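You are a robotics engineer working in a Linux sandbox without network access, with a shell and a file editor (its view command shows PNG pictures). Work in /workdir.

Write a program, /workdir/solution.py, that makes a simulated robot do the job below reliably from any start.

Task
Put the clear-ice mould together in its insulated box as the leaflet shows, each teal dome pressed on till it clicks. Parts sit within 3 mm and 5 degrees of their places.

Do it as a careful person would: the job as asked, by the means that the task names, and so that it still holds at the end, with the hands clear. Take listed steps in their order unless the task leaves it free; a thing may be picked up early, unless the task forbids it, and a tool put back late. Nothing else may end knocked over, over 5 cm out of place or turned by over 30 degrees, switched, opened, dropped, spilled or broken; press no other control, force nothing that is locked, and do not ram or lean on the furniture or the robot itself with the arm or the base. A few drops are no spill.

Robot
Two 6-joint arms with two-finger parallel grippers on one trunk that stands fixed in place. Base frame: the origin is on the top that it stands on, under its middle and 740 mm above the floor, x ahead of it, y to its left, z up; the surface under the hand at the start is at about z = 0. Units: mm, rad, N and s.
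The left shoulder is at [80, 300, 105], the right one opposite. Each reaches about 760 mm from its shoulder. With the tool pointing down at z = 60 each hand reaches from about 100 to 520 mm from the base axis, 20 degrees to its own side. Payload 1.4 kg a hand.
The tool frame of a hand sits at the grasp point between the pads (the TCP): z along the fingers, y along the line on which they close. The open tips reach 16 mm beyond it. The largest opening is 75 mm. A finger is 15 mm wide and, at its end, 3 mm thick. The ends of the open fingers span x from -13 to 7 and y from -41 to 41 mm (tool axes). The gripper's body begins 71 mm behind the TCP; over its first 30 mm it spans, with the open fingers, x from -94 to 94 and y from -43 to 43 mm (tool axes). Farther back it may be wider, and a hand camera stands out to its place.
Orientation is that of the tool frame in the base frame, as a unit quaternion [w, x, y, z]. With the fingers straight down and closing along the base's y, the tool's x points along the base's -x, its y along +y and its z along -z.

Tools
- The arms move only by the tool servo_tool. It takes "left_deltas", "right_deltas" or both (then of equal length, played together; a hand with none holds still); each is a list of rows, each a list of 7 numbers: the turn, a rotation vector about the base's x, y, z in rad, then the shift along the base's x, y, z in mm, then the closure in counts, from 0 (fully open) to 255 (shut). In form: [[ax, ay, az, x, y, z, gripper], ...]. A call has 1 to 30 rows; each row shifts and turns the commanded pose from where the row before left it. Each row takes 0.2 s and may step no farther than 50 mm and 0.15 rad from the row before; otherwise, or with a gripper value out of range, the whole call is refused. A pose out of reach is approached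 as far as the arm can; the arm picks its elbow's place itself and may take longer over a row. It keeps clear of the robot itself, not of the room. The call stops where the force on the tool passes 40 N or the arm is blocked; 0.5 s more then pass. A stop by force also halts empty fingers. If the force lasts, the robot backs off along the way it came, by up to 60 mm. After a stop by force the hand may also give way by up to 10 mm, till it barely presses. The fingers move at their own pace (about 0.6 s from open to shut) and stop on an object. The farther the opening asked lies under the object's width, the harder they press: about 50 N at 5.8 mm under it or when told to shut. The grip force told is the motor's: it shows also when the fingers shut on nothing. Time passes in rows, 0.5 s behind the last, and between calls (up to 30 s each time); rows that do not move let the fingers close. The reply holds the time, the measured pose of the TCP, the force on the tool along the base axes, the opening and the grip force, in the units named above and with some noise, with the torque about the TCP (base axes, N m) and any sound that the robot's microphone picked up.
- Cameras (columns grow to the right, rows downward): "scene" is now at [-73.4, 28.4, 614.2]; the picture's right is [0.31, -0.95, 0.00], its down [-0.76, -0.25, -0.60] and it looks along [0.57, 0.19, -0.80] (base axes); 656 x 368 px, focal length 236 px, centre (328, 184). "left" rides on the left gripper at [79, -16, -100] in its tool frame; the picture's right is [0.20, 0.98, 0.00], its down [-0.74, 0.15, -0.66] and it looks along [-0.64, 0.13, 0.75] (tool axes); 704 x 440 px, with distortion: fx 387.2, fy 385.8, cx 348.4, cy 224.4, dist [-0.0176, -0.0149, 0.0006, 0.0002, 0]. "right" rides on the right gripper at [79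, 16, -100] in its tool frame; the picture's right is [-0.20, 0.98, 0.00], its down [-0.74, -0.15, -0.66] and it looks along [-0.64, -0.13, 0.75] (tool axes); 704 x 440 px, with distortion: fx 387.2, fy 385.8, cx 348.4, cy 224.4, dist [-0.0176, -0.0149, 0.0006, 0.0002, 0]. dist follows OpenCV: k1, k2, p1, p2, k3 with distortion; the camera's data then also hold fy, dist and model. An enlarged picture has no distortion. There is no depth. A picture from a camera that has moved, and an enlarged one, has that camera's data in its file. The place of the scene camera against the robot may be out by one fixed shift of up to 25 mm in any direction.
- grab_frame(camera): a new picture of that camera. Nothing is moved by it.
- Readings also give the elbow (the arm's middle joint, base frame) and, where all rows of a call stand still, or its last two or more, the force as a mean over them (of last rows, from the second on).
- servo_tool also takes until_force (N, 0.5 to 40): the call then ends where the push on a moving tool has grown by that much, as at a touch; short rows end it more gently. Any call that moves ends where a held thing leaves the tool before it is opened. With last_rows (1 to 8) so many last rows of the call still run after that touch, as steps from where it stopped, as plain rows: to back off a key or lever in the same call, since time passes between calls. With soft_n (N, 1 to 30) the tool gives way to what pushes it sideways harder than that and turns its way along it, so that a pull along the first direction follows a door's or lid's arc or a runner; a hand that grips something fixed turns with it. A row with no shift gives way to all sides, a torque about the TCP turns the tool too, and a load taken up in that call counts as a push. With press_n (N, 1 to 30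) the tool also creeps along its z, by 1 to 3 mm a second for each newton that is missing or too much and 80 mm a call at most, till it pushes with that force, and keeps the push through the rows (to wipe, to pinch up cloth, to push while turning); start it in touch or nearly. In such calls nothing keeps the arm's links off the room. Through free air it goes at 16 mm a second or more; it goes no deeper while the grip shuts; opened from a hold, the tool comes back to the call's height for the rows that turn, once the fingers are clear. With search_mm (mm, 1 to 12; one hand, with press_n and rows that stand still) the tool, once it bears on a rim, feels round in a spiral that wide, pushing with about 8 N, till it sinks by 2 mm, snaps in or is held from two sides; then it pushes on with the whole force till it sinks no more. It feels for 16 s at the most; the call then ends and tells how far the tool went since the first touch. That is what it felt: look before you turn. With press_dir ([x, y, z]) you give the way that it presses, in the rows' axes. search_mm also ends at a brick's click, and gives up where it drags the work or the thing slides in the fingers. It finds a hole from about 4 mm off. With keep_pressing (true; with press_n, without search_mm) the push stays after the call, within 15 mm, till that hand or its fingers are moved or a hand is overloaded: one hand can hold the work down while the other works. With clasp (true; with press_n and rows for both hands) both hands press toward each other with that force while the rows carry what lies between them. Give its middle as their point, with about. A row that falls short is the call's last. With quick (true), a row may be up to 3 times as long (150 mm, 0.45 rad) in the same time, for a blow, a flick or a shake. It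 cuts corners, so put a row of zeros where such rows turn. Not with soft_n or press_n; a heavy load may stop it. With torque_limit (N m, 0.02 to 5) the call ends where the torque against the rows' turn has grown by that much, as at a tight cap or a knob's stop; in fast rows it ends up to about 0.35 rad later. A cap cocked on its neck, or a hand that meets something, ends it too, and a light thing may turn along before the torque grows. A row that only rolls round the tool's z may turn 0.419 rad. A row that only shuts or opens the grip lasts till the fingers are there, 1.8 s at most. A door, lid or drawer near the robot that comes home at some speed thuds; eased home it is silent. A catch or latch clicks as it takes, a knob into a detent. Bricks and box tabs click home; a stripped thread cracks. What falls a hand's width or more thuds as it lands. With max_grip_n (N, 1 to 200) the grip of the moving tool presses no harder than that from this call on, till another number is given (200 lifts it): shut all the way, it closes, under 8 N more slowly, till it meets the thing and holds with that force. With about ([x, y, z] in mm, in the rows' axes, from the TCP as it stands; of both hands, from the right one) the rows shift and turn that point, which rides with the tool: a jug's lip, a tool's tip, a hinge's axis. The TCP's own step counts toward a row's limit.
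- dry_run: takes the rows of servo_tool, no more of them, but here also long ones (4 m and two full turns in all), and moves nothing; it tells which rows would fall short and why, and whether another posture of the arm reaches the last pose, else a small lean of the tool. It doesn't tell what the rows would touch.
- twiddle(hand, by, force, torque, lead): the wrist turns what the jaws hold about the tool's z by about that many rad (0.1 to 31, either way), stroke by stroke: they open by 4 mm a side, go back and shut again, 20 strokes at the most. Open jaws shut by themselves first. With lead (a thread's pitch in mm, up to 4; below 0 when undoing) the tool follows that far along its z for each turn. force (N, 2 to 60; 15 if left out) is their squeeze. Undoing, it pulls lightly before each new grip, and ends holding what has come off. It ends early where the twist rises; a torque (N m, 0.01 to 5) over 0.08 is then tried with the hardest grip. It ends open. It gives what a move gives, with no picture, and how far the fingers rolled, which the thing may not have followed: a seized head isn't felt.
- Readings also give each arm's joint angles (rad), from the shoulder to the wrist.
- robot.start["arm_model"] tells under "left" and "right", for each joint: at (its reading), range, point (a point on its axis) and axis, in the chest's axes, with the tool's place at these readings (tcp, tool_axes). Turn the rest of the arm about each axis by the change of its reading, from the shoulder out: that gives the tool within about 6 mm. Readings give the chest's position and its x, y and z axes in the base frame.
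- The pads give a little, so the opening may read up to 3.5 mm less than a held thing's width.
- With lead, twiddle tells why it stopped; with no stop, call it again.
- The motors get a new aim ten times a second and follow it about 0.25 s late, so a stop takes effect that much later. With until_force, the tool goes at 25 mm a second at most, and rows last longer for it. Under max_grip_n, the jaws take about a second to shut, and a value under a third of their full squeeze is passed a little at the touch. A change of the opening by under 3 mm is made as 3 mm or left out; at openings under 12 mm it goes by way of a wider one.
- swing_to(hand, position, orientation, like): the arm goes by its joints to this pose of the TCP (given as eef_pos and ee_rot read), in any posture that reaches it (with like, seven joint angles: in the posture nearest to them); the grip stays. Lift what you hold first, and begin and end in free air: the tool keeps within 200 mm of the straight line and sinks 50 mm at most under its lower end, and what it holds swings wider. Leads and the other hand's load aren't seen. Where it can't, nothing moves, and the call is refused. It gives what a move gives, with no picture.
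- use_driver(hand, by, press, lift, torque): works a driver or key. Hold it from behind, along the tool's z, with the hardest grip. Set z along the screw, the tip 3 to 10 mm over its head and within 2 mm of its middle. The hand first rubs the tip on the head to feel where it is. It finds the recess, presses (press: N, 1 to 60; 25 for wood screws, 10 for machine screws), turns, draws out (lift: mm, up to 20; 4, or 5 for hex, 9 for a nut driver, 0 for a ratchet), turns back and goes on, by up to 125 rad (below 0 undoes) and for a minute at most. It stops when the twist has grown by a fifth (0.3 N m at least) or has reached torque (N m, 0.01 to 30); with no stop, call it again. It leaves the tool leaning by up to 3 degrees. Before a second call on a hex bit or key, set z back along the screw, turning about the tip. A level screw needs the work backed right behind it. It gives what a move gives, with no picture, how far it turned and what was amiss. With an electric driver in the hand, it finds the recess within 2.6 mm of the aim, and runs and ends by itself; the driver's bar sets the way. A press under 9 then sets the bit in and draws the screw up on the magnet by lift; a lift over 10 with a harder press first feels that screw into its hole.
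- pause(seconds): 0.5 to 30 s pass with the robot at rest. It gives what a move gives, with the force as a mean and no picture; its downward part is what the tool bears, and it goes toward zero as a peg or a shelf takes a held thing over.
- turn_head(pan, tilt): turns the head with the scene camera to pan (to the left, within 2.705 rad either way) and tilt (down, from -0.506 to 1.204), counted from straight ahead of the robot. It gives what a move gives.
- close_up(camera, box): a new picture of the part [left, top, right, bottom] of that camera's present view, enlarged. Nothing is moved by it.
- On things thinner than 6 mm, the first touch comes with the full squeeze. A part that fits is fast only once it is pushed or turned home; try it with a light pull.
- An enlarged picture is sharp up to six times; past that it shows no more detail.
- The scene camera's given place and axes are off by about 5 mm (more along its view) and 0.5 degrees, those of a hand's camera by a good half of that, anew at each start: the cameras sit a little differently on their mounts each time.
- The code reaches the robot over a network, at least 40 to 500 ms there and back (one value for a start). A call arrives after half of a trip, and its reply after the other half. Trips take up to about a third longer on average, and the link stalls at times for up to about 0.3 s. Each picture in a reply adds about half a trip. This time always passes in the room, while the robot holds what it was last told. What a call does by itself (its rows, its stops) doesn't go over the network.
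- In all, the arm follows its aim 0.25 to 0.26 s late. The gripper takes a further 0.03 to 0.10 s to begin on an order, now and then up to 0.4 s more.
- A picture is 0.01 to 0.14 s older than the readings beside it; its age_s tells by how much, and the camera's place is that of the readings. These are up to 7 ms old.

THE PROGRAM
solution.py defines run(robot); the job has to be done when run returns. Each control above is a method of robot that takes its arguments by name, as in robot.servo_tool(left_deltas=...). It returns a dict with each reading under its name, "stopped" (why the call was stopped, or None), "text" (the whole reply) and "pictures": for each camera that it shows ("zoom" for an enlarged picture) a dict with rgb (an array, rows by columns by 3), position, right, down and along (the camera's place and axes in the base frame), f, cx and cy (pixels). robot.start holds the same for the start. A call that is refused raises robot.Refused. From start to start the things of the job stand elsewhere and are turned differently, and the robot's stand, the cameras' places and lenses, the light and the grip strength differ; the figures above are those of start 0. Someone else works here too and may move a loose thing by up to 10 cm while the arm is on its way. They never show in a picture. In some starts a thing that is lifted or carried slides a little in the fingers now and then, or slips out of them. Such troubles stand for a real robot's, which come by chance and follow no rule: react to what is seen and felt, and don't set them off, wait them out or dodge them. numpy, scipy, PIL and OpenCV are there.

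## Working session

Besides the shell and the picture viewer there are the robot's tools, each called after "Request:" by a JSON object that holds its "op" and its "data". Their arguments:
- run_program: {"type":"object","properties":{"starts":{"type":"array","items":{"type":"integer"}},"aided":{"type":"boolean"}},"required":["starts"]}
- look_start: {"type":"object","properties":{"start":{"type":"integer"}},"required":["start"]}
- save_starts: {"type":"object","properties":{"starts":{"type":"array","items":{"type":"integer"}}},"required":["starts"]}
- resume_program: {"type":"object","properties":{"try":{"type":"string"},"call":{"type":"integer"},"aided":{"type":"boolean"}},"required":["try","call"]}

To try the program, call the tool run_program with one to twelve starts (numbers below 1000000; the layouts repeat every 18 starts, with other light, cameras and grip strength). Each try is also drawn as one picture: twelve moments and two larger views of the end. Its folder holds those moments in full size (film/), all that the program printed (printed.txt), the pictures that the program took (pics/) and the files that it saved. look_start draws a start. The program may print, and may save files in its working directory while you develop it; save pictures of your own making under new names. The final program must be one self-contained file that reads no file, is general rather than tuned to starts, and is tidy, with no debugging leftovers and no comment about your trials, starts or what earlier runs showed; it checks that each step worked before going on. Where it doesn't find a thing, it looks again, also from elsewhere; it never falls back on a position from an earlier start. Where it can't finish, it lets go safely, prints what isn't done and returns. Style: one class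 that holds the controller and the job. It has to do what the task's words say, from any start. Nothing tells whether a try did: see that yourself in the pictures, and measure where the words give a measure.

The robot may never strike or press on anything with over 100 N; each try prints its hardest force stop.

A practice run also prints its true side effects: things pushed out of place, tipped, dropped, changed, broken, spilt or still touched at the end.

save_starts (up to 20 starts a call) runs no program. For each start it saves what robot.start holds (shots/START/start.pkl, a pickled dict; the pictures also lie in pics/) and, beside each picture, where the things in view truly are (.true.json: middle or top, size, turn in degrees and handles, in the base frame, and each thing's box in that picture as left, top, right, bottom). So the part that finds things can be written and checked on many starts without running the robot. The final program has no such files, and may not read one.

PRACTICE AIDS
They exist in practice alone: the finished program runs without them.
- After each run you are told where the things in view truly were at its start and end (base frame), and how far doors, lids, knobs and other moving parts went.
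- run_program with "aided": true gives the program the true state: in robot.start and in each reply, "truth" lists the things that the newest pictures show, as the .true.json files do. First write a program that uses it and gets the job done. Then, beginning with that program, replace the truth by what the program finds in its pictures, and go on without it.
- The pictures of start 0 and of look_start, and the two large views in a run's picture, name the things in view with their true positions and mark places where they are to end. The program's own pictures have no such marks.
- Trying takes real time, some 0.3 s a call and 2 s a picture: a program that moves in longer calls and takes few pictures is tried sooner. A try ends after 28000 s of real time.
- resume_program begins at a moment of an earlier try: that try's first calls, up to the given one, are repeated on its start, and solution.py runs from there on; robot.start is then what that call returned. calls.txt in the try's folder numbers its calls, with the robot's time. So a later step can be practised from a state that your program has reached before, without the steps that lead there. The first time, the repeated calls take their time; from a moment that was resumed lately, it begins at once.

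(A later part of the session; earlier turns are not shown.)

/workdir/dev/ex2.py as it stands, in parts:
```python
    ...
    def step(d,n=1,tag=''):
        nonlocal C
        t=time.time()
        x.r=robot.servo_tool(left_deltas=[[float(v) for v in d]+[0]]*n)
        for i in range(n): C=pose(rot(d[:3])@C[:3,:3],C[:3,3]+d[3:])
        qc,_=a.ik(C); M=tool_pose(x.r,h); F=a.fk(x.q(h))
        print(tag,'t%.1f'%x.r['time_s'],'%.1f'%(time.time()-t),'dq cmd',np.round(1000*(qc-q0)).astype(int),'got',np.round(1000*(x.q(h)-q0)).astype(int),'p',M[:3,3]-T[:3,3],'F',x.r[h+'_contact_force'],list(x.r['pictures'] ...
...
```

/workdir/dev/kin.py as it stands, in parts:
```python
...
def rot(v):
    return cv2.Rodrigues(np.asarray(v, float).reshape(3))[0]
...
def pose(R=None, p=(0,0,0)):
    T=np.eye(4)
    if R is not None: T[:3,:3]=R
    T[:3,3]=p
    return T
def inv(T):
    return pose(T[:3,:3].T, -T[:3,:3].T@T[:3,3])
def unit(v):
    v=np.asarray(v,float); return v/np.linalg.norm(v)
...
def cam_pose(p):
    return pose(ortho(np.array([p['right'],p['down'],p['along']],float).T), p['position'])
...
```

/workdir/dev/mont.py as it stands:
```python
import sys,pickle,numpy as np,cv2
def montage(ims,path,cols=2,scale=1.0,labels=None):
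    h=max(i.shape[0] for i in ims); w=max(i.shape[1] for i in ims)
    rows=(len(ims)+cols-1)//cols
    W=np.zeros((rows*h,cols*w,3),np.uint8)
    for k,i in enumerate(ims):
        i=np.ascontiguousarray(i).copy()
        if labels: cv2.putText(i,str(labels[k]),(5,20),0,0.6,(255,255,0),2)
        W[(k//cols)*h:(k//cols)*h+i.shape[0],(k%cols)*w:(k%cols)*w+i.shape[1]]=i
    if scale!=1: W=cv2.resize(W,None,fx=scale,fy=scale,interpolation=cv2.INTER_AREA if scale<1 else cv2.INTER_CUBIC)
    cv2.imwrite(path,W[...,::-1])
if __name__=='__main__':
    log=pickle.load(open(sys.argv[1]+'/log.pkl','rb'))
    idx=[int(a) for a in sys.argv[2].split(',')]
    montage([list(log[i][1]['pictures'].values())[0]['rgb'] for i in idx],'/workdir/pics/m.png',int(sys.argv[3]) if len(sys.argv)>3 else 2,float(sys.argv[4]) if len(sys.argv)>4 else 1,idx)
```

```bash
cd /workdir; python3 -c "
import pickle
L=pickle.load(open('runs/006_start9/log.pkl','rb'))
print([(i,t) for i,(t,r) in enumerate(L)][:24]); print([t for a,r in L for t in r['truth'] if 'box' in t['name']][:1]); print(L[1][1].keys())"; python3 dev/mont.py runs/006_start9 2,4,6,8,10,12,14,16
```

```text
[(0, 'start'), (1, 'cal'), (2, 'z'), (3, 'cal'), (4, 'z'), (5, 'cal'), (6, 'z'), (7, 'cal'), (8, 'z'), (9, 'cal'), (10, 'z'), (11, 'holder'), (12, 'z'), (13, 'holder'), (14, 'z'), (15, 'cal'), (16, 'cal'), (17, 'cal'), (18, 'cal'), (19, 'cal'), (20, 'cal'), (21, 'cal'), (22, 'cal'), (23, 'cal')]
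[{'name': 'insulated box', 'centre': [410.0, 150.0, 39.0], 'size': [272.0, 136.0, 77.0], 'yaw': -90.0, 'tilt': 0, 'foot_top_z': [0.0, 77.0]}]
dict_keys(['stopped', 'text', 'taken', 'truth', 'pictures', 'cmd', 'read'])
```

```bash
cd /workdir; python3 dev/mont.py runs/006_start9 2,4,6,10,12,14; python3 -c "
import pickle
L=pickle.load(open('runs/006_start9/log.pkl','rb'))
print(L[1][1]['taken'],L[1][1]['text'],len(L)); print({k:v for k,v in L[2][1]['pictures']['zoom'].items() if k!='rgb'})"
```

```text
 taken 63
{'position': array([406.1, 111.5, 308.6]), 'right': array([-0.9368,  0.3317, -0.1112]), 'down': array([ 0.3494,  0.9033, -0.2488]), 'along': array([ 0.0179, -0.272 , -0.9621]), 'f': 1811.0, 'cx': 358.5, 'cy': 246.2, 'age_s': 0.052}
```

View /workdir/pics/m.png

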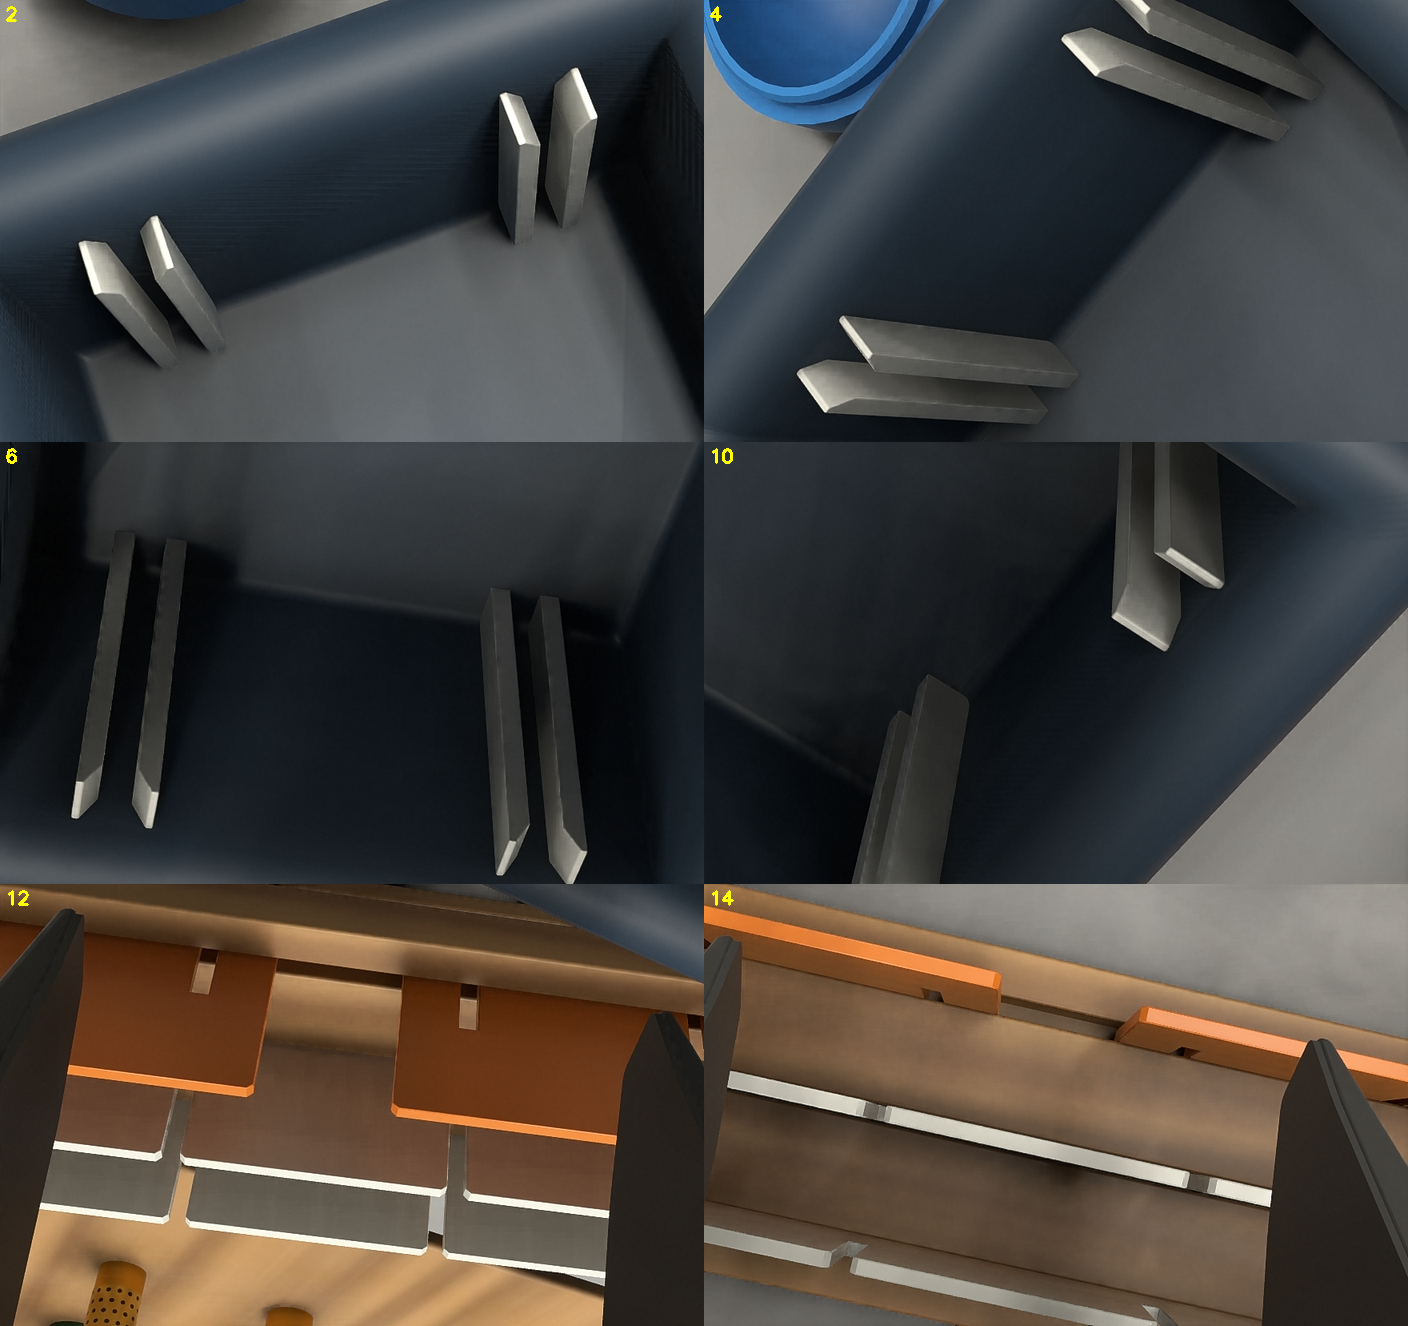

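```bash
cd /workdir/dev && cat > geo.py <<'E'
from kin import *
from scipy.spatial import ConvexHull

def apply(T,P): return np.asarray(P,float)@T[:3,:3].T+T[:3,3]
def twist(x): return pose(rot(x[:3]),x[3:6])
def rows_unit(V): return V/np.maximum(np.linalg.norm(V,axis=-1,keepdims=True),1e-9)

CHANNELS={'light':(.33,.34,.33),'teal':(-1,.6,.4),'blue':(-1,0,1),'yellow':(.5,.5,-1),'orange':(1,-.6,-.4)}
class Picture:
    def __init__(s,p):
        s.rgb=p['rgb']; s.f=np.array([p['f'],p.get('fy',p['f'])],float); s.c=np.array([p['cx'],p['cy']])-.5
        s.dist=np.array(p.get('dist',np.zeros(5)),float); s.told=cam_pose(p); s.h,s.w=s.rgb.shape[:2]; s.cache={}
    def project(s,P):
        z=np.maximum(P[...,2],1.); x=P[...,0]/z; y=P[...,1]/z
        k1,k2,p1,p2,_=s.dist; r2=np.minimum(x*x+y*y,2); g=1+k1*r2+k2*r2*r2
        return np.stack([x*g+2*p1*x*y+p2*(r2+2*x*x),y*g+p1*(r2+2*y*y)+2*p2*x*y],-1)*s.f+s.c
    def rays(s,uv):
        uv=np.asarray(uv,float).reshape(-1,2); d=np.c_[(uv-s.c)/s.f,np.ones(len(uv))]*100
        for _ in range(5): d[:,:2]+=100*(uv-s.project(d))/s.f
        return rows_unit(d)
    def channel(s,name):
        if name not in s.cache:
            s.cache[name]=cv2.GaussianBlur(s.rgb.astype(np.float32)@np.float32(CHANNELS[name]),(0,0),.7)
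        return s.cache[name]

def hull(points):
    eq=ConvexHull(np.asarray(points,float)).equations
    return eq[np.unique(eq.round(4),axis=0,return_index=True)[1]]
def hidden(P,eye,solids):
    out=np.zeros(len(P),bool)
    for eq in solids:
        a=P@eq[:,:3].T+eq[:,3]; b=eq[:,:3]@eye+eq[:,3]
        with np.errstate(all='ignore'): t=a/(a-b)
        enter=np.where((a>0)&(b<=0),t,0).max(1); leave=np.where((a<=0)&(b>0),t,1).min(1)
        out|=(enter<leave)&~((a>0)&(b>0)).any(1)
    return out
E
cat > g1.py <<'E'
from geo import *
import pickle
from mont import montage
np.set_printoptions(precision=2,suppress=True,linewidth=160)
L=pickle.load(open('../runs/006_start9/log.pkl','rb'))
print([(i,t) for i,(t,r) in enumerate(L)][24:])
ims=[]
for i in (1,5,7,15,17,19,23,27,53):
    p=Picture(list(L[i][1]['pictures'].values())[0]); im=p.rgb.copy(); W=inv(p.told)
    for c,(a,b),z in (((250,150),(49,117),6),((410,150),(68,136),77)):
        P=np.array([[c[0]+sx*a,c[1]+sy*b,z] for sx,sy in((1,1),(1,-1),(-1,-1),(-1,1))])
        cv2.polylines(im,[p.project(apply(W,P)).astype(np.int32)],True,(255,0,0))
    ims.append(im)
montage(ims,'../pics/m.png',3,.7)
E
python3 g1.py
```

```text
[(24, 'cal'), (25, 'cal'), (26, 'cal'), (27, 'play'), (28, 'play'), (29, 'play'), (30, 'play'), (31, 'play'), (32, 'play'), (33, 'play'), (34, 'play'), (35, 'play'), (36, 'play'), (37, 'play'), (38, 'play'), (39, 'play'), (40, 'play'), (41, 'play'), (42, 'play'), (43, 'play'), (44, 'play'), (45, 'play'), (46, 'play'), (47, 'play'), (48, 'play'), (49, 'play'), (50, 'play'), (51, 'play'), (52, 'cal'), (53, 'cal'), (54, 'cal'), (55, 'cal'), (56, 'cal'), (57, 'cal'), (58, 'cal'), (59, 'cal'), (60, 'scene'), (61, 'z'), (62, 'z')]
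```

View /workdir/pics/m.png

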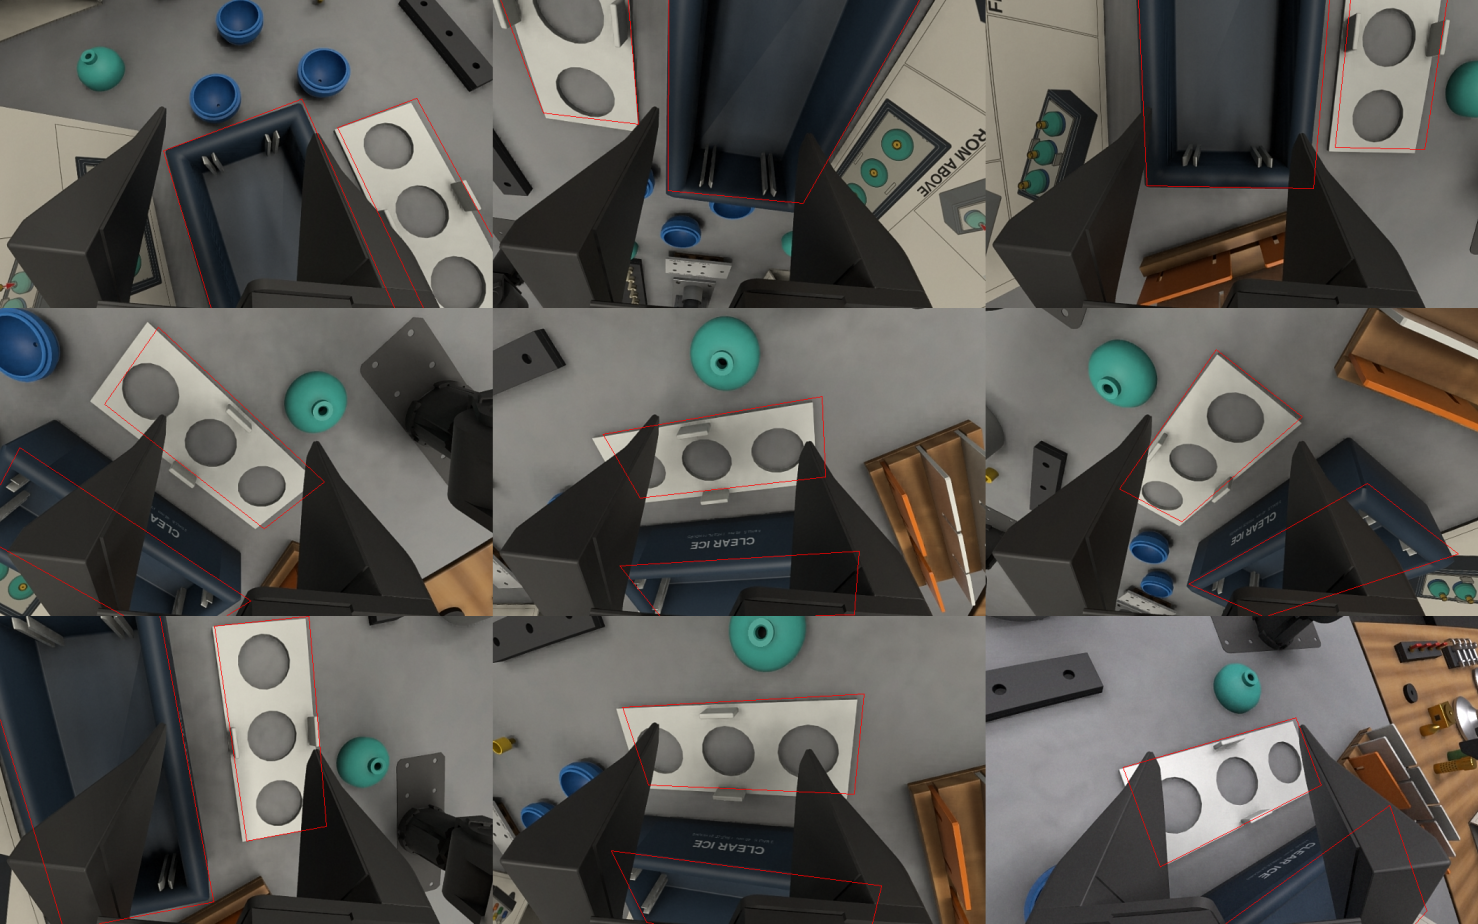

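```bash
cd /workdir/dev && cat >> geo.py <<'E'

class Shape:
    """Edges (point, tangent, the normals of the two faces that meet there), turned surfaces and the solids that hide them."""
    def __init__(s,channel,side=1,crease=True):
        s.channel=channel; s.side=side; s.crease=crease
        s.edges=np.zeros((0,4,3)); s.lathe=np.zeros((0,4)); s.solids=[]
    def line(s,a,b,n1,n2,step=3.):
        a=np.array(a,float); d=np.array(b,float)-a; n=max(1,int(np.linalg.norm(d)/step+.537))
        e=np.tile([a,unit(d),unit(n1),unit(n2)],(n,1,1)); e[:,0]+=((np.arange(n)+.5)/n)[:,None]*d
        s.edges=np.r_[s.edges,e]
    def ring(s,centre,r,n1,n2,n=48):
        a=(np.arange(n)+.3)*2*np.pi/n; o=np.c_[np.cos(a),np.sin(a),0*a]; z=np.array([0,0,1.])
        s.edges=np.r_[s.edges,np.stack([centre+r*o,np.cross(z,o),rows_unit(n1[0]*o+n1[1]*z),rows_unit(n2[0]*o+n2[1]*z)],1)]
    def prism(s,profile,axes,lo,hi,step=3.,skip=None):
        """A counter-clockwise profile in the first two axes, drawn out from lo to hi along the third."""
        B=np.eye(3)[list(axes)]; p=np.array(profile,float); d=np.roll(p,-1,0)-p
        n=np.c_[d[:,1],-d[:,0]]@B[:2]; p=p@B[:2]; w=B[2]
        for i in range(len(p)):
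            for h,m in((lo,-w),(hi,w)): s.line(p[i]+h*w,p[(i+1)%len(p)]+h*w,n[i],m,step)
            if d[i-1,0]*d[i,1]-d[i-1,1]*d[i,0]>0: s.line(p[i]+lo*w,p[i]+hi*w,n[i-1],n[i],step)
    def block(s,profile,axes,lo,hi):
        B=np.eye(3)[list(axes)]
        s.solids.append(hull([np.r_[p,h]@B for p in profile for h in(lo,hi)]))
    def turned(s,profile,step=1.5):
        p=np.array(profile,float)
        for a,b in zip(p[:-1],p[1:]):
            d=b-a; n=max(1,int(np.linalg.norm(d)/step+.537))
            s.lathe=np.r_[s.lathe,np.c_[a+((np.arange(n)+.5)/n)[:,None]*d,np.tile(unit([d[1],-d[0]]),(n,1))]]
    def outline(s,eye):
        """Points, tangents, directions to the inner side, kinds (0 silhouette, 1 crease), polarities, and which are seen."""
        P,T,N1,N2=s.edges.transpose(1,0,2); V=rows_unit(eye-P)
        f1=(N1*V).sum(1); f2=(N2*V).sum(1); both=(f1>0)&(f2>0)
        first=np.where(both,N1[:,2]>N2[:,2],f1>0)[:,None]
        A=np.where(first,N1,N2); B=np.where(first,N2,N1)
        I=np.cross(A,T); I*=-np.sign((I*B).sum(1))[:,None]
        seen=np.where(both,s.crease&(A[:,2]-B[:,2]>.6)&(A[:,2]>.6)&((A*V).sum(1)>.08),np.maximum(f1,f2)>.03)
        kind=both.astype(int); pol=np.where(both|((A[:,2]>.6)&(s.side==0)),1,s.side)
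        lift=P+.3*(N1+N2)
        if len(s.lathe):
            r,z,nr,nz=np.tile(s.lathe,(2,1)).T
            c=(nr*r-nz*(eye[2]-z))/(nr*np.hypot(eye[0],eye[1])+1e-9)
            a=np.arctan2(eye[1],eye[0])+np.repeat([1,-1],len(s.lathe))*np.arccos(np.clip(c,-1,1))
            Q=np.c_[r*np.cos(a),r*np.sin(a),z]; N=np.c_[nr*np.cos(a),nr*np.sin(a),nz]
            P=np.r_[P,Q]; T=np.r_[T,rows_unit(np.cross(N,eye-Q))]; I=np.r_[I,-N]; lift=np.r_[lift,Q+.6*N]
            kind=np.r_[kind,np.zeros(len(Q),int)]; pol=np.r_[pol,np.full(len(Q),s.side)]; seen=np.r_[seen,np.abs(c)<.98]
        seen[seen]=~hidden(lift[seen],eye,s.solids)
        return P,T,I,kind,pol,seen

class Trace:
    """The outline of a shape in one picture, and the picture's edges near it."""
    def __init__(s,pic,shape,T,cover=(),mask=None,spacing=3.):
        s.pic=pic; s.shape=shape; eye=inv(T)[:3,3]
        P,D,I,kind,pol,seen=shape.outline(eye)
        C=apply(T,P); uv=pic.project(C)
        t=pic.project(apply(T,P+.2*D))-uv; tl=np.linalg.norm(t,axis=1)
        n=np.c_[t[:,1],-t[:,0]]/np.maximum(tl,1e-9)[:,None]
        n*=-np.sign((n*(pic.project(apply(T,P+.2*I))-uv)).sum(1))[:,None]
        seen=seen&(C[:,2]>20)&(uv>3).all(1)&(uv<[pic.w-4,pic.h-4]).all(1)&(tl*C[:,2]>.04*pic.f[0])
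        seen[seen]=~hidden(C[seen],np.zeros(3),cover)
        if mask is not None: seen[seen]=~mask[uv[seen,1].astype(int),uv[seen,0].astype(int)]
        i=np.flatnonzero(seen)
        cell=np.c_[uv[i]//spacing,np.round(n[i]*1.2)]
        i=i[np.sort(np.unique(cell,axis=0,return_index=True)[1])] if len(i) else i
        s.index=i; s.P=P[i]; s.uv=uv[i]; s.n=n[i]; s.kind=kind[i]; s.pol=pol[i]; s.depth=C[i,2]
        s.sigma=np.hypot(.45,.12*pic.f[0]/np.maximum(s.depth,1))
    def slopes(s,offsets,shift=(0,0)):
        t=np.c_[-s.n[:,1],s.n[:,0]]; g=np.zeros((len(s.P),len(offsets)),np.float32)
        for kind,name in enumerate((s.shape.channel,'light')):
            k=s.kind==kind
            if not k.any(): continue
            for side in(-1.2,0,1.2):
                for way in(-1,1):
                    at=(s.uv[k,None]+side*t[k,None]+(offsets+.6*way)[:,None]*s.n[k,None]).astype(np.float32)
                    g[k]-=way/3.6*cv2.remap(s.pic.channel(name),at[...,0],at[...,1],cv2.INTER_LINEAR,borderMode=cv2.BORDER_REPLICATE)
        return np.where(s.pol[:,None]==0,np.abs(g),g*s.pol[:,None])
    def search(s,reach,floor=1.6):
        offsets=np.arange(-reach-1,reach+1.01,.5); g=s.slopes(offsets)
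        a,b,c=g[:,:-2],g[:,1:-1],g[:,2:]
        peak=np.where((b>=a)&(b>c)&(b>floor),b,0)
        peak[peak<.2*peak.max(1,keepdims=True)]=0
        best=np.argsort(-peak,1)[:,:3]; pick=lambda m:np.take_along_axis(m,best,1)
        s.strength=pick(peak)
        s.found=offsets[1:-1][best]+.25*pick(a-c)/np.minimum(pick(a-2*b+c),-1e-6)*(s.strength>0)
    def misfit(s,T,soft):
        """Residuals (px), their weights, and their derivative by a twist in the camera's frame."""
        C=apply(T,s.P); e=((s.pic.project(C)-s.uv)*s.n).sum(1)[:,None]-s.found
        scale=np.hypot(soft,2*s.sigma)[:,None]
        score=np.sqrt(s.strength)/(1+(e/scale)**2)
        k=score.argmax(1)[:,None]; e=np.take_along_axis(e,k,1)[:,0]; g=np.take_along_axis(s.strength,k,1)[:,0]
        w=np.minimum(g/5,1)/(1+(e/scale[:,0]*1.6)**2)**2
        m=s.n*s.pic.f/C[:,2:]; G=np.c_[m,-(m*C[:,:2]).sum(1)/C[:,2]]
        s.error=e; s.hit=(g>0)&(np.abs(e)<2.2*s.sigma)
        return e,w/(s.sigma**2+soft**2/4),np.c_[np.cross(C,G),G]

def best_shift(traces,reach,rolls=(0,)):
    """The turn of the camera that lays the outlines best over the edges of their (one) picture."""
    pic=traces[0].pic; k=max(1.,reach/14); best=(-1,None)
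    grads={}
    for name in {'light'}|{t.shape.channel for t in traces}:
        im=cv2.GaussianBlur(cv2.resize(pic.channel(name),None,fx=1/k,fy=1/k,interpolation=cv2.INTER_AREA),(0,0),.8)
        grads[name]=np.pad(np.dstack([cv2.Sobel(im,-1,1,0),cv2.Sobel(im,-1,0,1)])/8,((60,60),(60,60),(0,0)))
    m=int(reach/k); step=np.arange(-m,m+1); mid=np.concatenate([t.uv for t in traces]).mean(0)
    for roll in rolls:
        R=rot([0,0,roll])[:2,:2]; total=np.zeros((len(step),len(step)))
        for t in traces:
            for kind,name in enumerate((t.shape.channel,'light')):
                i=np.flatnonzero(t.kind==kind); i=i[::len(i)//150+1]
                if not len(i): continue
                G=grads[name]
                u,v=np.clip(np.round(((t.uv[i]-mid)@R.T+mid+.5)/k-.5).astype(int)+60,m,np.array(G.shape[1::-1])-m-1).T
                g=G[v[:,None,None]+step[:,None],u[:,None,None]+step]; n=(t.n[i]@R.T)[:,None,None]
                d=-(g*n).sum(-1); size=np.linalg.norm(g,axis=-1); pol=t.pol[i][:,None,None]
                d=np.where(pol==0,np.abs(d),np.maximum(d*pol,0))/(size+1e-6)
                total+=(d**6*size/(size+4)).sum(0)*(t.kind==kind).sum()/len(i)
        total*=1-.15*(step[:,None]**2+step**2)/m**2
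        j=np.unravel_index(total.argmax(),total.shape)
        if total[j]>best[0]: best=(total[j],roll,k*step[[j[1],j[0]]])
    a,b=pic.rays([mid,mid+best[2]])
    return rot(np.cross(a,b))@rot(a*best[1])

def solve(terms,model,info,x=None,reaches=(8,4,2.5),mean=None):
    """Fit the parameters x of model(x), the poses of the terms' shapes in their cameras, to the pictures' edges.
    A term is (picture, shape, cover), where cover(poses) gives the solids in the way. Returns x, its information and the traces."""
    n=len(info); x=np.zeros(n) if x is None else x.copy(); mean=np.zeros(n) if mean is None else mean
    for reach in reaches:
        poses=model(x); traces=[]
        for (pic,shape,cover,*rest),T in zip(terms,poses):
            t=Trace(pic,shape,T,cover(poses) if callable(cover) else cover,*rest); traces.append(t)
            t.gain=max(1,np.sqrt(pic.f[0]/400))
            if len(t.P): t.search(reach*t.gain)
        moved=[model(x+1e-4*d) for d in np.eye(n)]
        D=[]
        for k,T in enumerate(poses):
            M=(np.array([m[k] for m in moved])@inv(T)-np.eye(4))/1e-4
            D.append(np.c_[M[:,2,1],M[:,0,2],M[:,1,0],M[:,:3,3]].T)
        for soft in reach*np.array([.6,.45,.3,.2,.1])*(reach>3):
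            H=info.copy(); b=info@(x-mean)
            for t,T,d in zip(traces,model(x),D):
                if len(t.P):
                    e,w,Jm=t.misfit(T,soft*t.gain); Jm=Jm@d; w=w*.3
                    H+=Jm.T@(w[:,None]*Jm); b+=Jm.T@(w*e)
            x=x-np.linalg.solve(H,b)
    return x,H,traces
def spread(*sigmas):
    return np.diag(1/np.array(sigmas,float)**2)
def moved_solids(T,solids):
    return [eq@inv(T) for eq in solids]
E
cat > shapes.py <<'E'
from geo import *
UP=(0,0,1)
def rect(a,b,c,d): return [(a,c),(b,c),(b,d),(a,d)]
def deck_shape(l=117,w=49,t=6,pitch=76,r=27,tab=(15,40,45,26)):
    s=Shape('light',0)
    for (a,b),n in zip((((-l,-w),(l,-w)),((l,-w),(l,w)),((l,w),(-l,w)),((-l,w),(-l,-w))),((0,-1,0),(1,0,0),(0,1,0),(-1,0,0))):
        s.line((*a,t),(*b,t),UP,n)
    for k in(-1,0,1): s.ring((k*pitch,0,t),r,(0,1),(-1,0))
    for k in(-1,1):
        s.block(rect(-tab[0]-.5,tab[0]+.5,k*tab[1]-.5*k,k*tab[2]+.5*k),(0,1,2),t,tab[3]+.5)
    return s
def box_shape(l=136,w=68,h=77,c=3.,cz=3.,wall=18,floor=6,row=31,gap=2.75,rib=3.5,depth=8,top=62,tip=1.,slope=6):
    s=Shape('light',-1,False); X,Y,Z=np.eye(3)
    for u,v,a,b in((X,Y,l,w),(-X,Y,l,w),(Y,X,w,l),(-Y,X,w,l)):
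        m=u*cz+Z*c
        s.line(u*a-v*b+Z*(h-cz),u*a+v*b+Z*(h-cz),u,m,4)
        s.line(u*(a-c)-v*(b-c)+Z*h,u*(a-c)+v*(b-c)+Z*h,m,Z,4)
        s.solids.append(hull([u*p+v*k*(b-q)+Z*z for k in(-1,1) for p,q,z in((a,0,0),(a,0,h-cz),(a-c,c,h),(a-wall+c,c,h),(a-wall,0,h-cz),(a-wall,0,0))]))
    for i in(-1,1):
        for j in(-1,1): s.line((i*l,j*w,8),(i*l,j*w,h-cz-2),i*X,j*Y,4)
    g=Shape('light',1,False); g.solids=list(s.solids)
    for end in(-1,1):
        lo,hi=sorted((end*(l-wall-depth),end*(l-wall+.01)))
        for y in(-row,row):
            for k in(-1,1):
                p=[(y+k*a,z) for a,z in((gap,floor),(gap+rib,floor),(gap+rib,top),(gap+rib-tip,top),(gap,top-slope))][::k]
                g.prism(p,(1,2,0),lo,hi,2); g.block(p,(1,2,0),lo,hi)
    g.edges=g.edges[g.edges[:,0,2]>floor+15]
    return s,g
E
cat > dbg.py <<'E'
from geo import *
def draw(traces,scale=1,base=None):
    im=cv2.resize(traces[0].pic.rgb,None,fx=scale,fy=scale,interpolation=cv2.INTER_CUBIC) if base is None else base
    for t in traces:
        hit=getattr(t,'hit',np.zeros(len(t.P),bool))
        for p,h in zip(t.uv,hit):
            cv2.circle(im,tuple(np.round((p+.5)*scale-.5).astype(int).tolist()),1,(0,255,0) if h else (255,0,0),-1 if scale>1 else 1)
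    return im
def dev_mask(hand):
    m=np.zeros((440,704),np.uint8)
    for poly in ([(236,145),(245,160),(190,440),(60,440),(0,350),(110,255)],[(450,180),(466,190),(590,340),(640,440),(330,440),(350,392),(418,392),(425,240)]):
        p=np.array(poly)
        if hand=='right': p[:,0]=697-p[:,0]
        cv2.fillPoly(m,[p],1)
    return cv2.dilate(m,np.ones((7,7)))>0
E
cat > g2.py <<'E'
from shapes import *
from dbg import *
import pickle,time
from mont import montage
np.set_printoptions(precision=2,suppress=True,linewidth=160)
L=pickle.load(open('../runs/006_start9/log.pkl','rb'))
deck=deck_shape(); box,guides=box_shape()
TD=pose(rot([0,0,-np.pi/2]),[250,150,0]); TB=pose(rot([0,0,-np.pi/2]),[410,150,0])
ims=[];res={}
for i,(tag,r) in enumerate(L):
    if tag not in('cal','play'): continue
    h=list(r['pictures'])[0]; p=Picture(r['pictures'][h]); W=inv(p.told); m=dev_mask(h); t0=time.time()
    R=best_shift([Trace(p,deck,W@TD,moved_solids(W@TB,box.solids),m),Trace(p,box,W@TB,(),m),Trace(p,guides,W@TB,(),m)],40,np.radians([-4,-2,0,2,4]))
    W=pose(R)@W
    def model(x):
        V=twist(x)@W; return [V@TD,V@TB,V@TB]
    x,H,tr=solve([(p,deck,lambda T:moved_solids(T[1],box.solids),m),(p,box,(),m),(p,guides,(),m)],model,spread(.05,.05,.05,10,10,10),reaches=(12,8,4,2.5))
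    res[i]=twist(x)@W
    if i in(1,5,7,15,19,53): ims.append(draw(tr))
    if i<20: print(i,[(len(t.P),int(t.hit.sum()) if len(t.P) else 0) for t in tr],round(time.time()-t0,2))
pickle.dump(res,open('g2.pkl','wb'))
montage(ims,'../pics/m.png',2,1)
E
python3 g2.py
```

```text
1 [(203, 132), (73, 73), (39, 31)] 0.14
3 [(181, 134), (77, 70), (57, 46)] 0.12
5 [(171, 143), (98, 67), (82, 73)] 0.13
7 [(216, 165), (70, 70), (43, 29)] 0.13
9 [(34, 34), (78, 45), (70, 55)] 0.09
15 [(310, 232), (27, 0), (75, 44)] 0.14
16 [(261, 200), (44, 22), (23, 14)] 0.13
17 [(229, 192), (6, 0), (37, 28)] 0.12
18 [(255, 203), (29, 0), (30, 25)] 0.12
19 [(278, 227), (53, 15), (20, 11)] 0.16
```

View /workdir/pics/m.png

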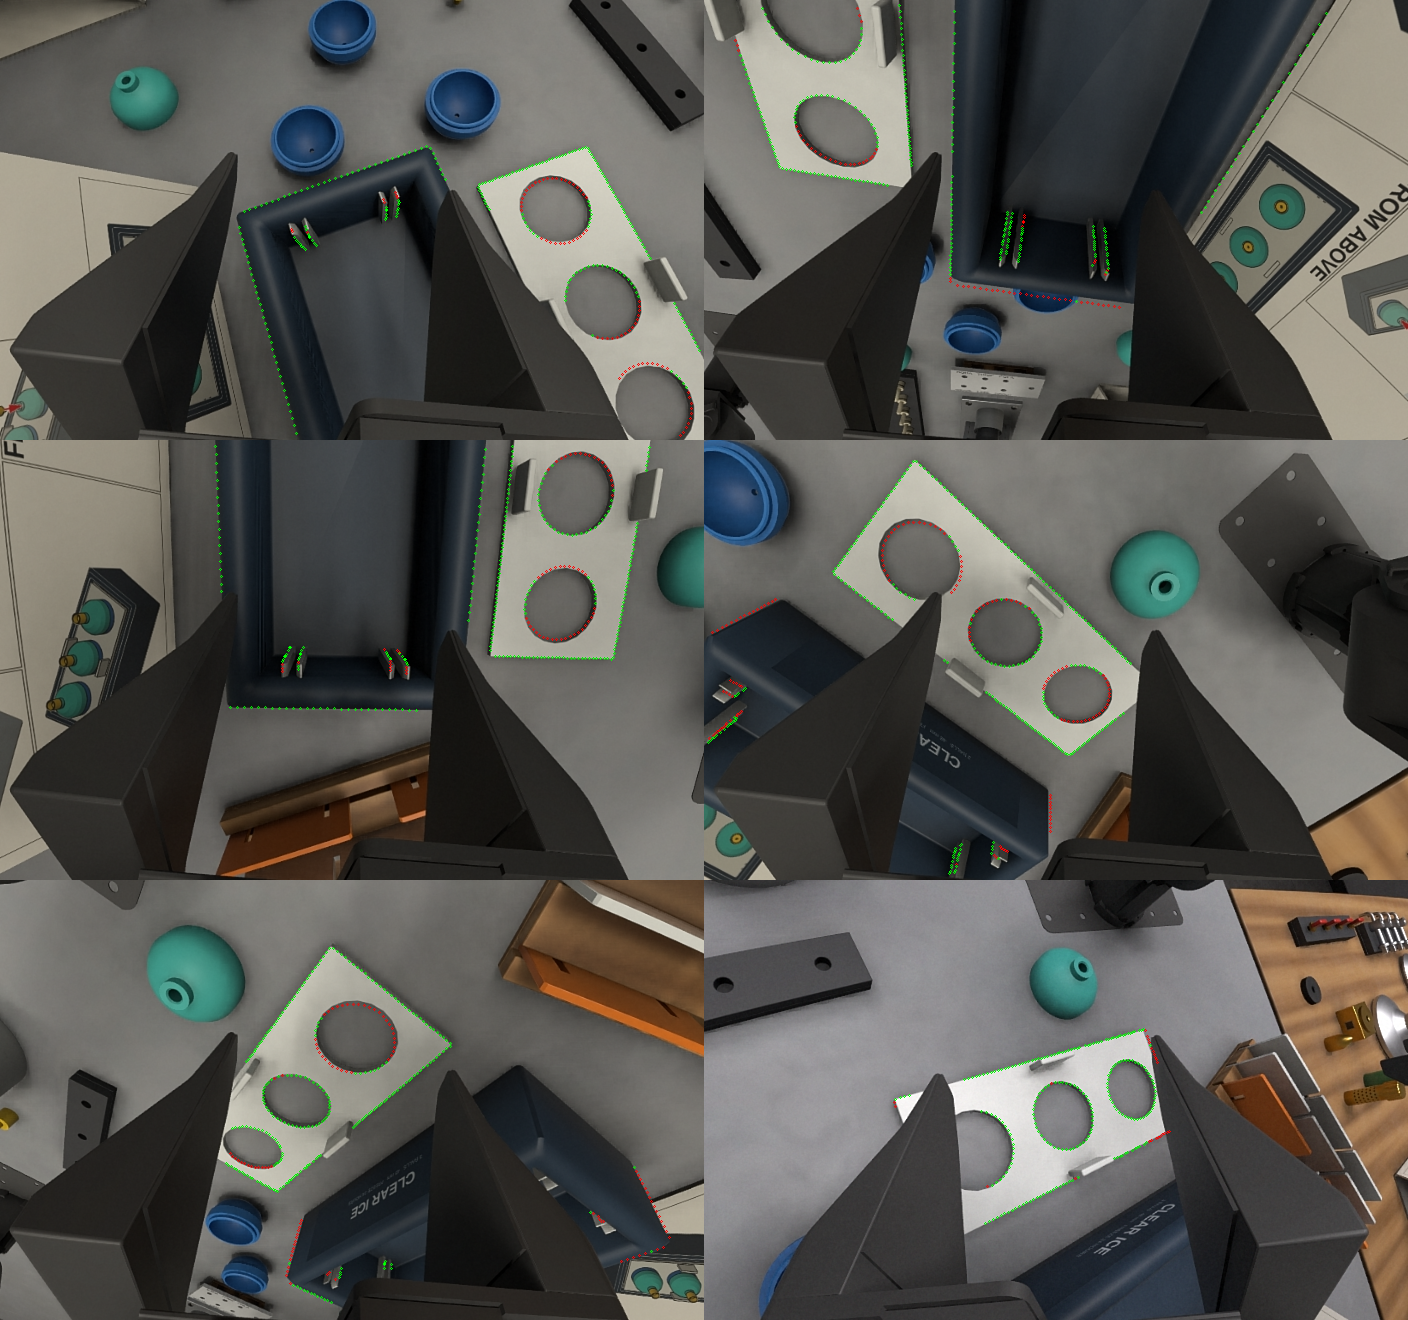

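```bash
cd /workdir/dev && cat > bundle.py <<'E'
from geo import *
from dbg import *
def bundle(obs,cams,build,par,free,iters=(5,4,3,2.5,2.5),campri=(.05,10),verbose=True):
    """obs: list of (pic,camkey,mask); build(par)-> list of (shape,T_world) ; cams: dict key->W"""
    keys=sorted(cams); n=len(free)
    for reach in iters:
        base=build(par); pert=[]
        for k in free:
            p=dict(par); p[k]+=1e-3; pert.append(build(p))
        N=n+6*len(keys); rows=[]; out=[]
        for pic,key,mask in obs:
            W=cams[key]; trs=[]
            for j,(sh,T) in enumerate(base):
                cover=[e for jj,(s2,T2) in enumerate(base) if jj!=j and getattr(s2,'hides',0) and not getattr(sh,'inner',0) for e in moved_solids(W@T2,s2.solids)]
                t=Trace(pic,sh,W@T,cover,mask)
                if not len(t.P): continue
                t.gain=max(1,np.sqrt(pic.f[0]/400)); t.search(reach*t.gain); trs.append(t)
                e,w,Jc=t.misfit(W@T,.25*reach*t.gain*(reach>3))
                u0=pic.project(apply(W@T,t.P)); Js=np.zeros((len(e),n))
                for a,b in enumerate(pert):
                    s2,T2=b[j]; P2=s2.outline(inv(W@T)[:3,3])[0] if len(s2.lathe) else s2.edges[:,0]
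                    Js[:,a]=((pic.project(apply(W@T2,P2[t.index]))-u0)*t.n).sum(1)/1e-3
                rows.append((keys.index(key),e,w,Js,Jc))
            out.append(trs)
        H=np.diag(np.r_[np.full(n,.25),np.tile([campri[0]**-2]*3+[campri[1]**-2]*3,len(keys))]); g=np.zeros(N)
        for k,e,w,Js,Jc in rows:
            ix=np.r_[np.arange(n),n+6*k+np.arange(6)]; Jm=np.c_[Js,Jc]
            H[np.ix_(ix,ix)]+=Jm.T@(w[:,None]*Jm); g[ix]+=Jm.T@(w*e)
        d=-np.linalg.solve(H,g)
        for a,k in enumerate(free): par[k]+=d[a]
        for a,k in enumerate(keys): cams[k]=twist(d[n+6*a:n+6*a+6])@cams[k]
    sd=np.sqrt(np.diag(np.linalg.inv(H)))
    if verbose: print(' '.join(f'{k}={par[k]:.2f}({sd[a]:.2f})' for a,k in enumerate(free)),'hit',np.mean(np.concatenate([t.hit for o in out for t in o])))
    return out
E
cat > g3.py <<'E'
from shapes import *
from bundle import *
import pickle,time
from mont import montage
L=pickle.load(open('../runs/006_start9/log.pkl','rb')); cams=pickle.load(open('g2.pkl','rb'))
cams={k:v for k,v in cams.items() if not 27<k<52}
obs=[]
for i in cams:
    h=list(L[i][1]['pictures'])[0]; obs.append((Picture(L[i][1]['pictures'][h]),i,dev_mask(h)))
par=dict(dx=250,dy=150,da=0,dl=117,dw=49,t=6,pitch=75,r=27,l=136,w=68,h=77,c=3.,cz=3.,wall=18,row=31,gap=2.75,rib=3.5,depth=8,top=62,tip=1.,slope=6)
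def build(p):
    b,g=box_shape(**{k:p[k] for k in 'l w h c cz wall row gap rib depth top tip slope'.split()}); b.hides=1; g.inner=1
    TB=pose(rot([0,0,-np.pi/2]),[410,150,0])
    return [(deck_shape(p['dl'],p['dw'],p['t'],p['pitch'],p['r']),pose(rot([0,0,np.radians(p['da']-90)]),[p['dx'],p['dy'],0])),(b,TB),(g,TB)]
out=bundle(obs,cams,build,par,'dx dy da pitch r l w h c cz row top'.split(),iters=(8,6,5,4,4))
for i in(2,4,6,8,10): obs.append((Picture(L[i][1]['pictures']['zoom']),i-1,None))
out=bundle(obs,cams,build,par,'dx dy da dw pitch r l w h c cz wall row gap rib depth top tip slope'.split(),iters=(8,6,5,4,4,3,3,2.5,2.5,2.5))
pickle.dump((cams,par),open('g3.pkl','wb'))
montage([draw(out[i]) for i in(2,5,-5,-4,-3,-1)],'../pics/m.png',2,1)
E
python3 g3.py
```

```text
dx=249.75(0.06) dy=150.16(0.08) da=0.01(0.02) pitch=78.10(0.02) r=27.62(0.01) l=135.94(0.06) w=67.59(0.06) h=77.56(0.51) c=5.30(0.58) cz=5.42(0.55) row=30.97(0.04) top=62.60(0.25) hit 0.9419432709716354
dx=250.02(0.04) dy=149.98(0.04) da=-0.00(0.01) dw=48.92(0.01) pitch=78.08(0.02) r=27.60(0.01) l=134.98(0.05) w=67.26(0.03) h=77.54(0.52) c=4.75(0.79) cz=4.04(0.53) wall=17.44(1.41) row=31.00(0.02) gap=2.42(0.02) rib=3.47(0.04) depth=7.44(1.41) top=66.14(0.18) tip=-0.39(0.33) slope=4.79(0.33) hit 0.9596928982725528
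```

View /workdir/pics/m.png

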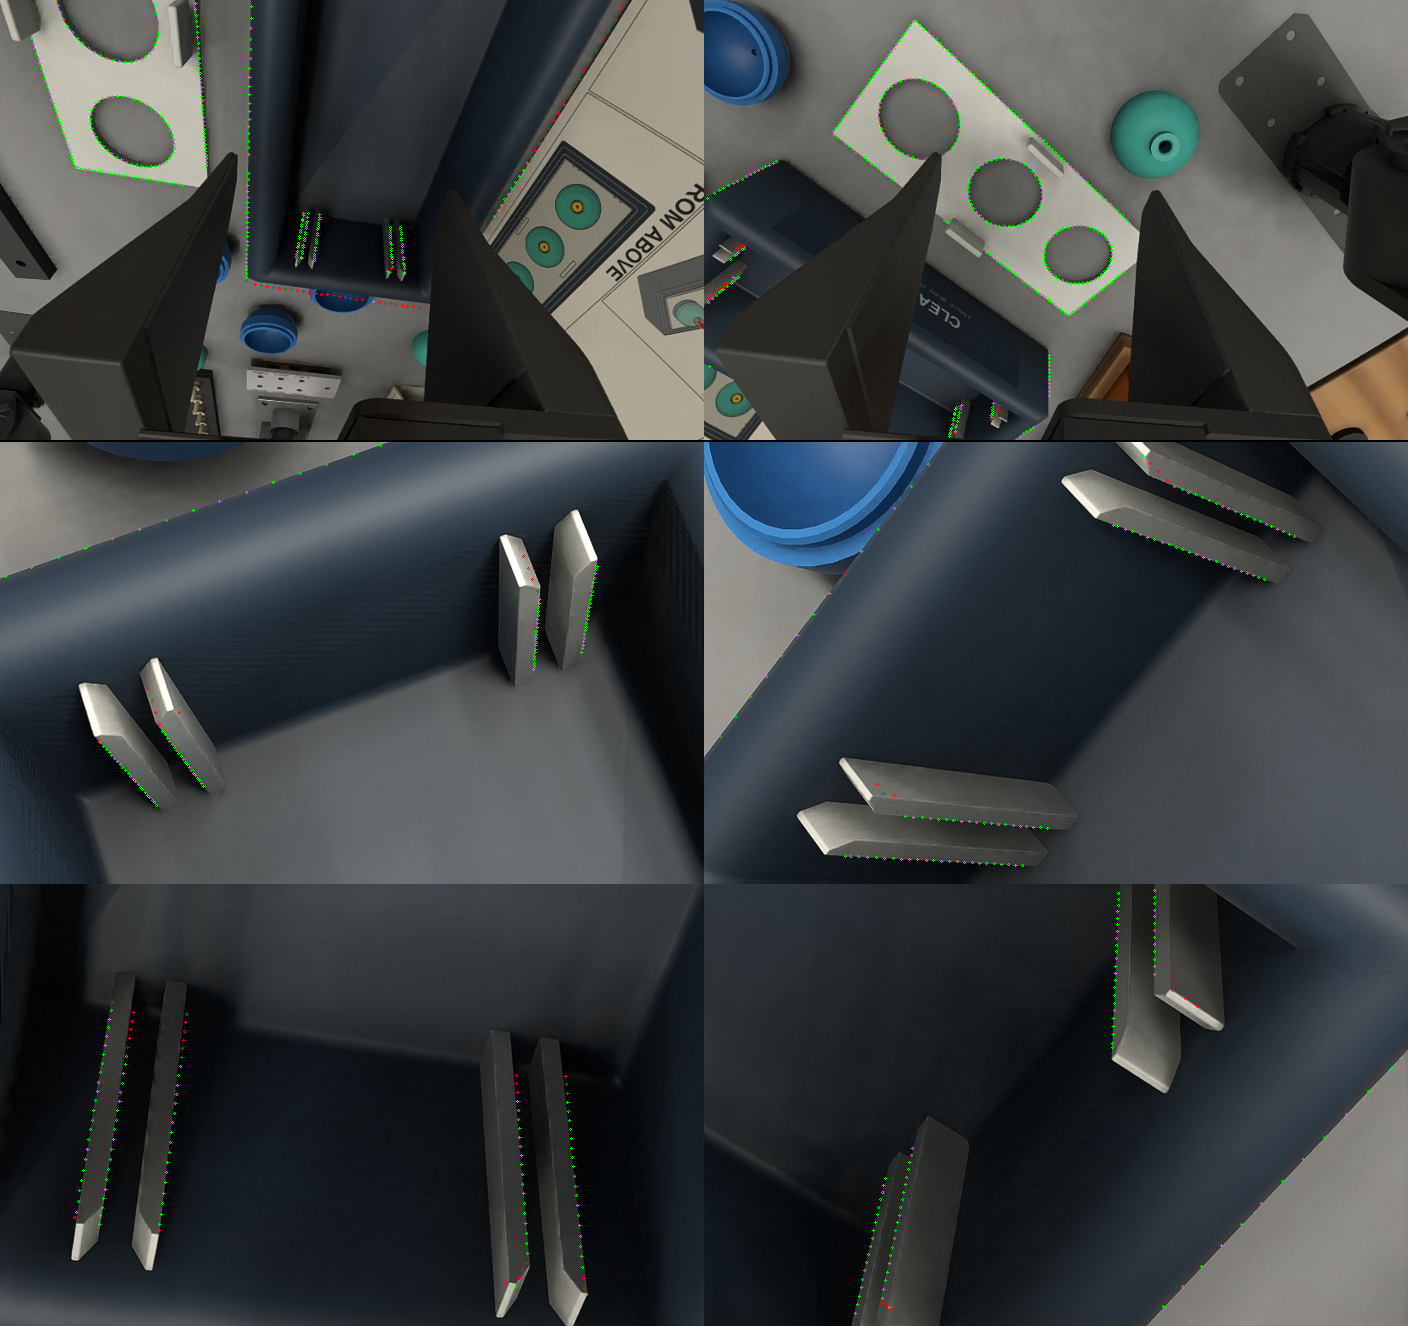

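```bash
cd /workdir/dev && sed -i 's/(a-wall+c,c,h),(a-wall,0,h-cz),(a-wall,0,0)/(a-wall+c,c,h),(a-wall+.8,0,h-cz),(a-wall+.8,0,0)/' shapes.py && cat > g4.py <<'E'
exec(open('g3.py').read().split('out=bundle')[0])
cams,par=pickle.load(open('g3.pkl','rb'))
for i in(2,4,6,8,10): obs.append((Picture(L[i][1]['pictures']['zoom']),i-1,None))
par.update(top=69.5,slope=7,tip=1,wall=17,depth=8,h=76.5,c=5,cz=4)
out=bundle(obs,cams,build,par,'dx dy da dw pitch r l w h c cz wall row gap rib depth top tip slope'.split(),iters=(8,8,6,6,5,4,4,3,3,2.5,2.5,2.5))
pickle.dump((cams,par),open('g4.pkl','wb'))
montage([draw(out[i]) for i in(2,-5,-4,-3)],'../pics/m.png',2,1)
E
python3 g4.py
```

```text
dx=249.93(0.04) dy=150.02(0.04) da=-0.00(0.01) dw=48.92(0.01) pitch=78.08(0.02) r=27.60(0.01) l=135.54(0.05) w=67.57(0.04) h=77.12(0.33) c=4.48(0.44) cz=4.31(0.34) wall=17.74(0.04) row=30.97(0.01) gap=2.51(0.01) rib=3.27(0.01) depth=7.73(0.02) top=70.59(0.06) tip=1.06(0.06) slope=3.92(0.10) hit 0.969768820391227
```

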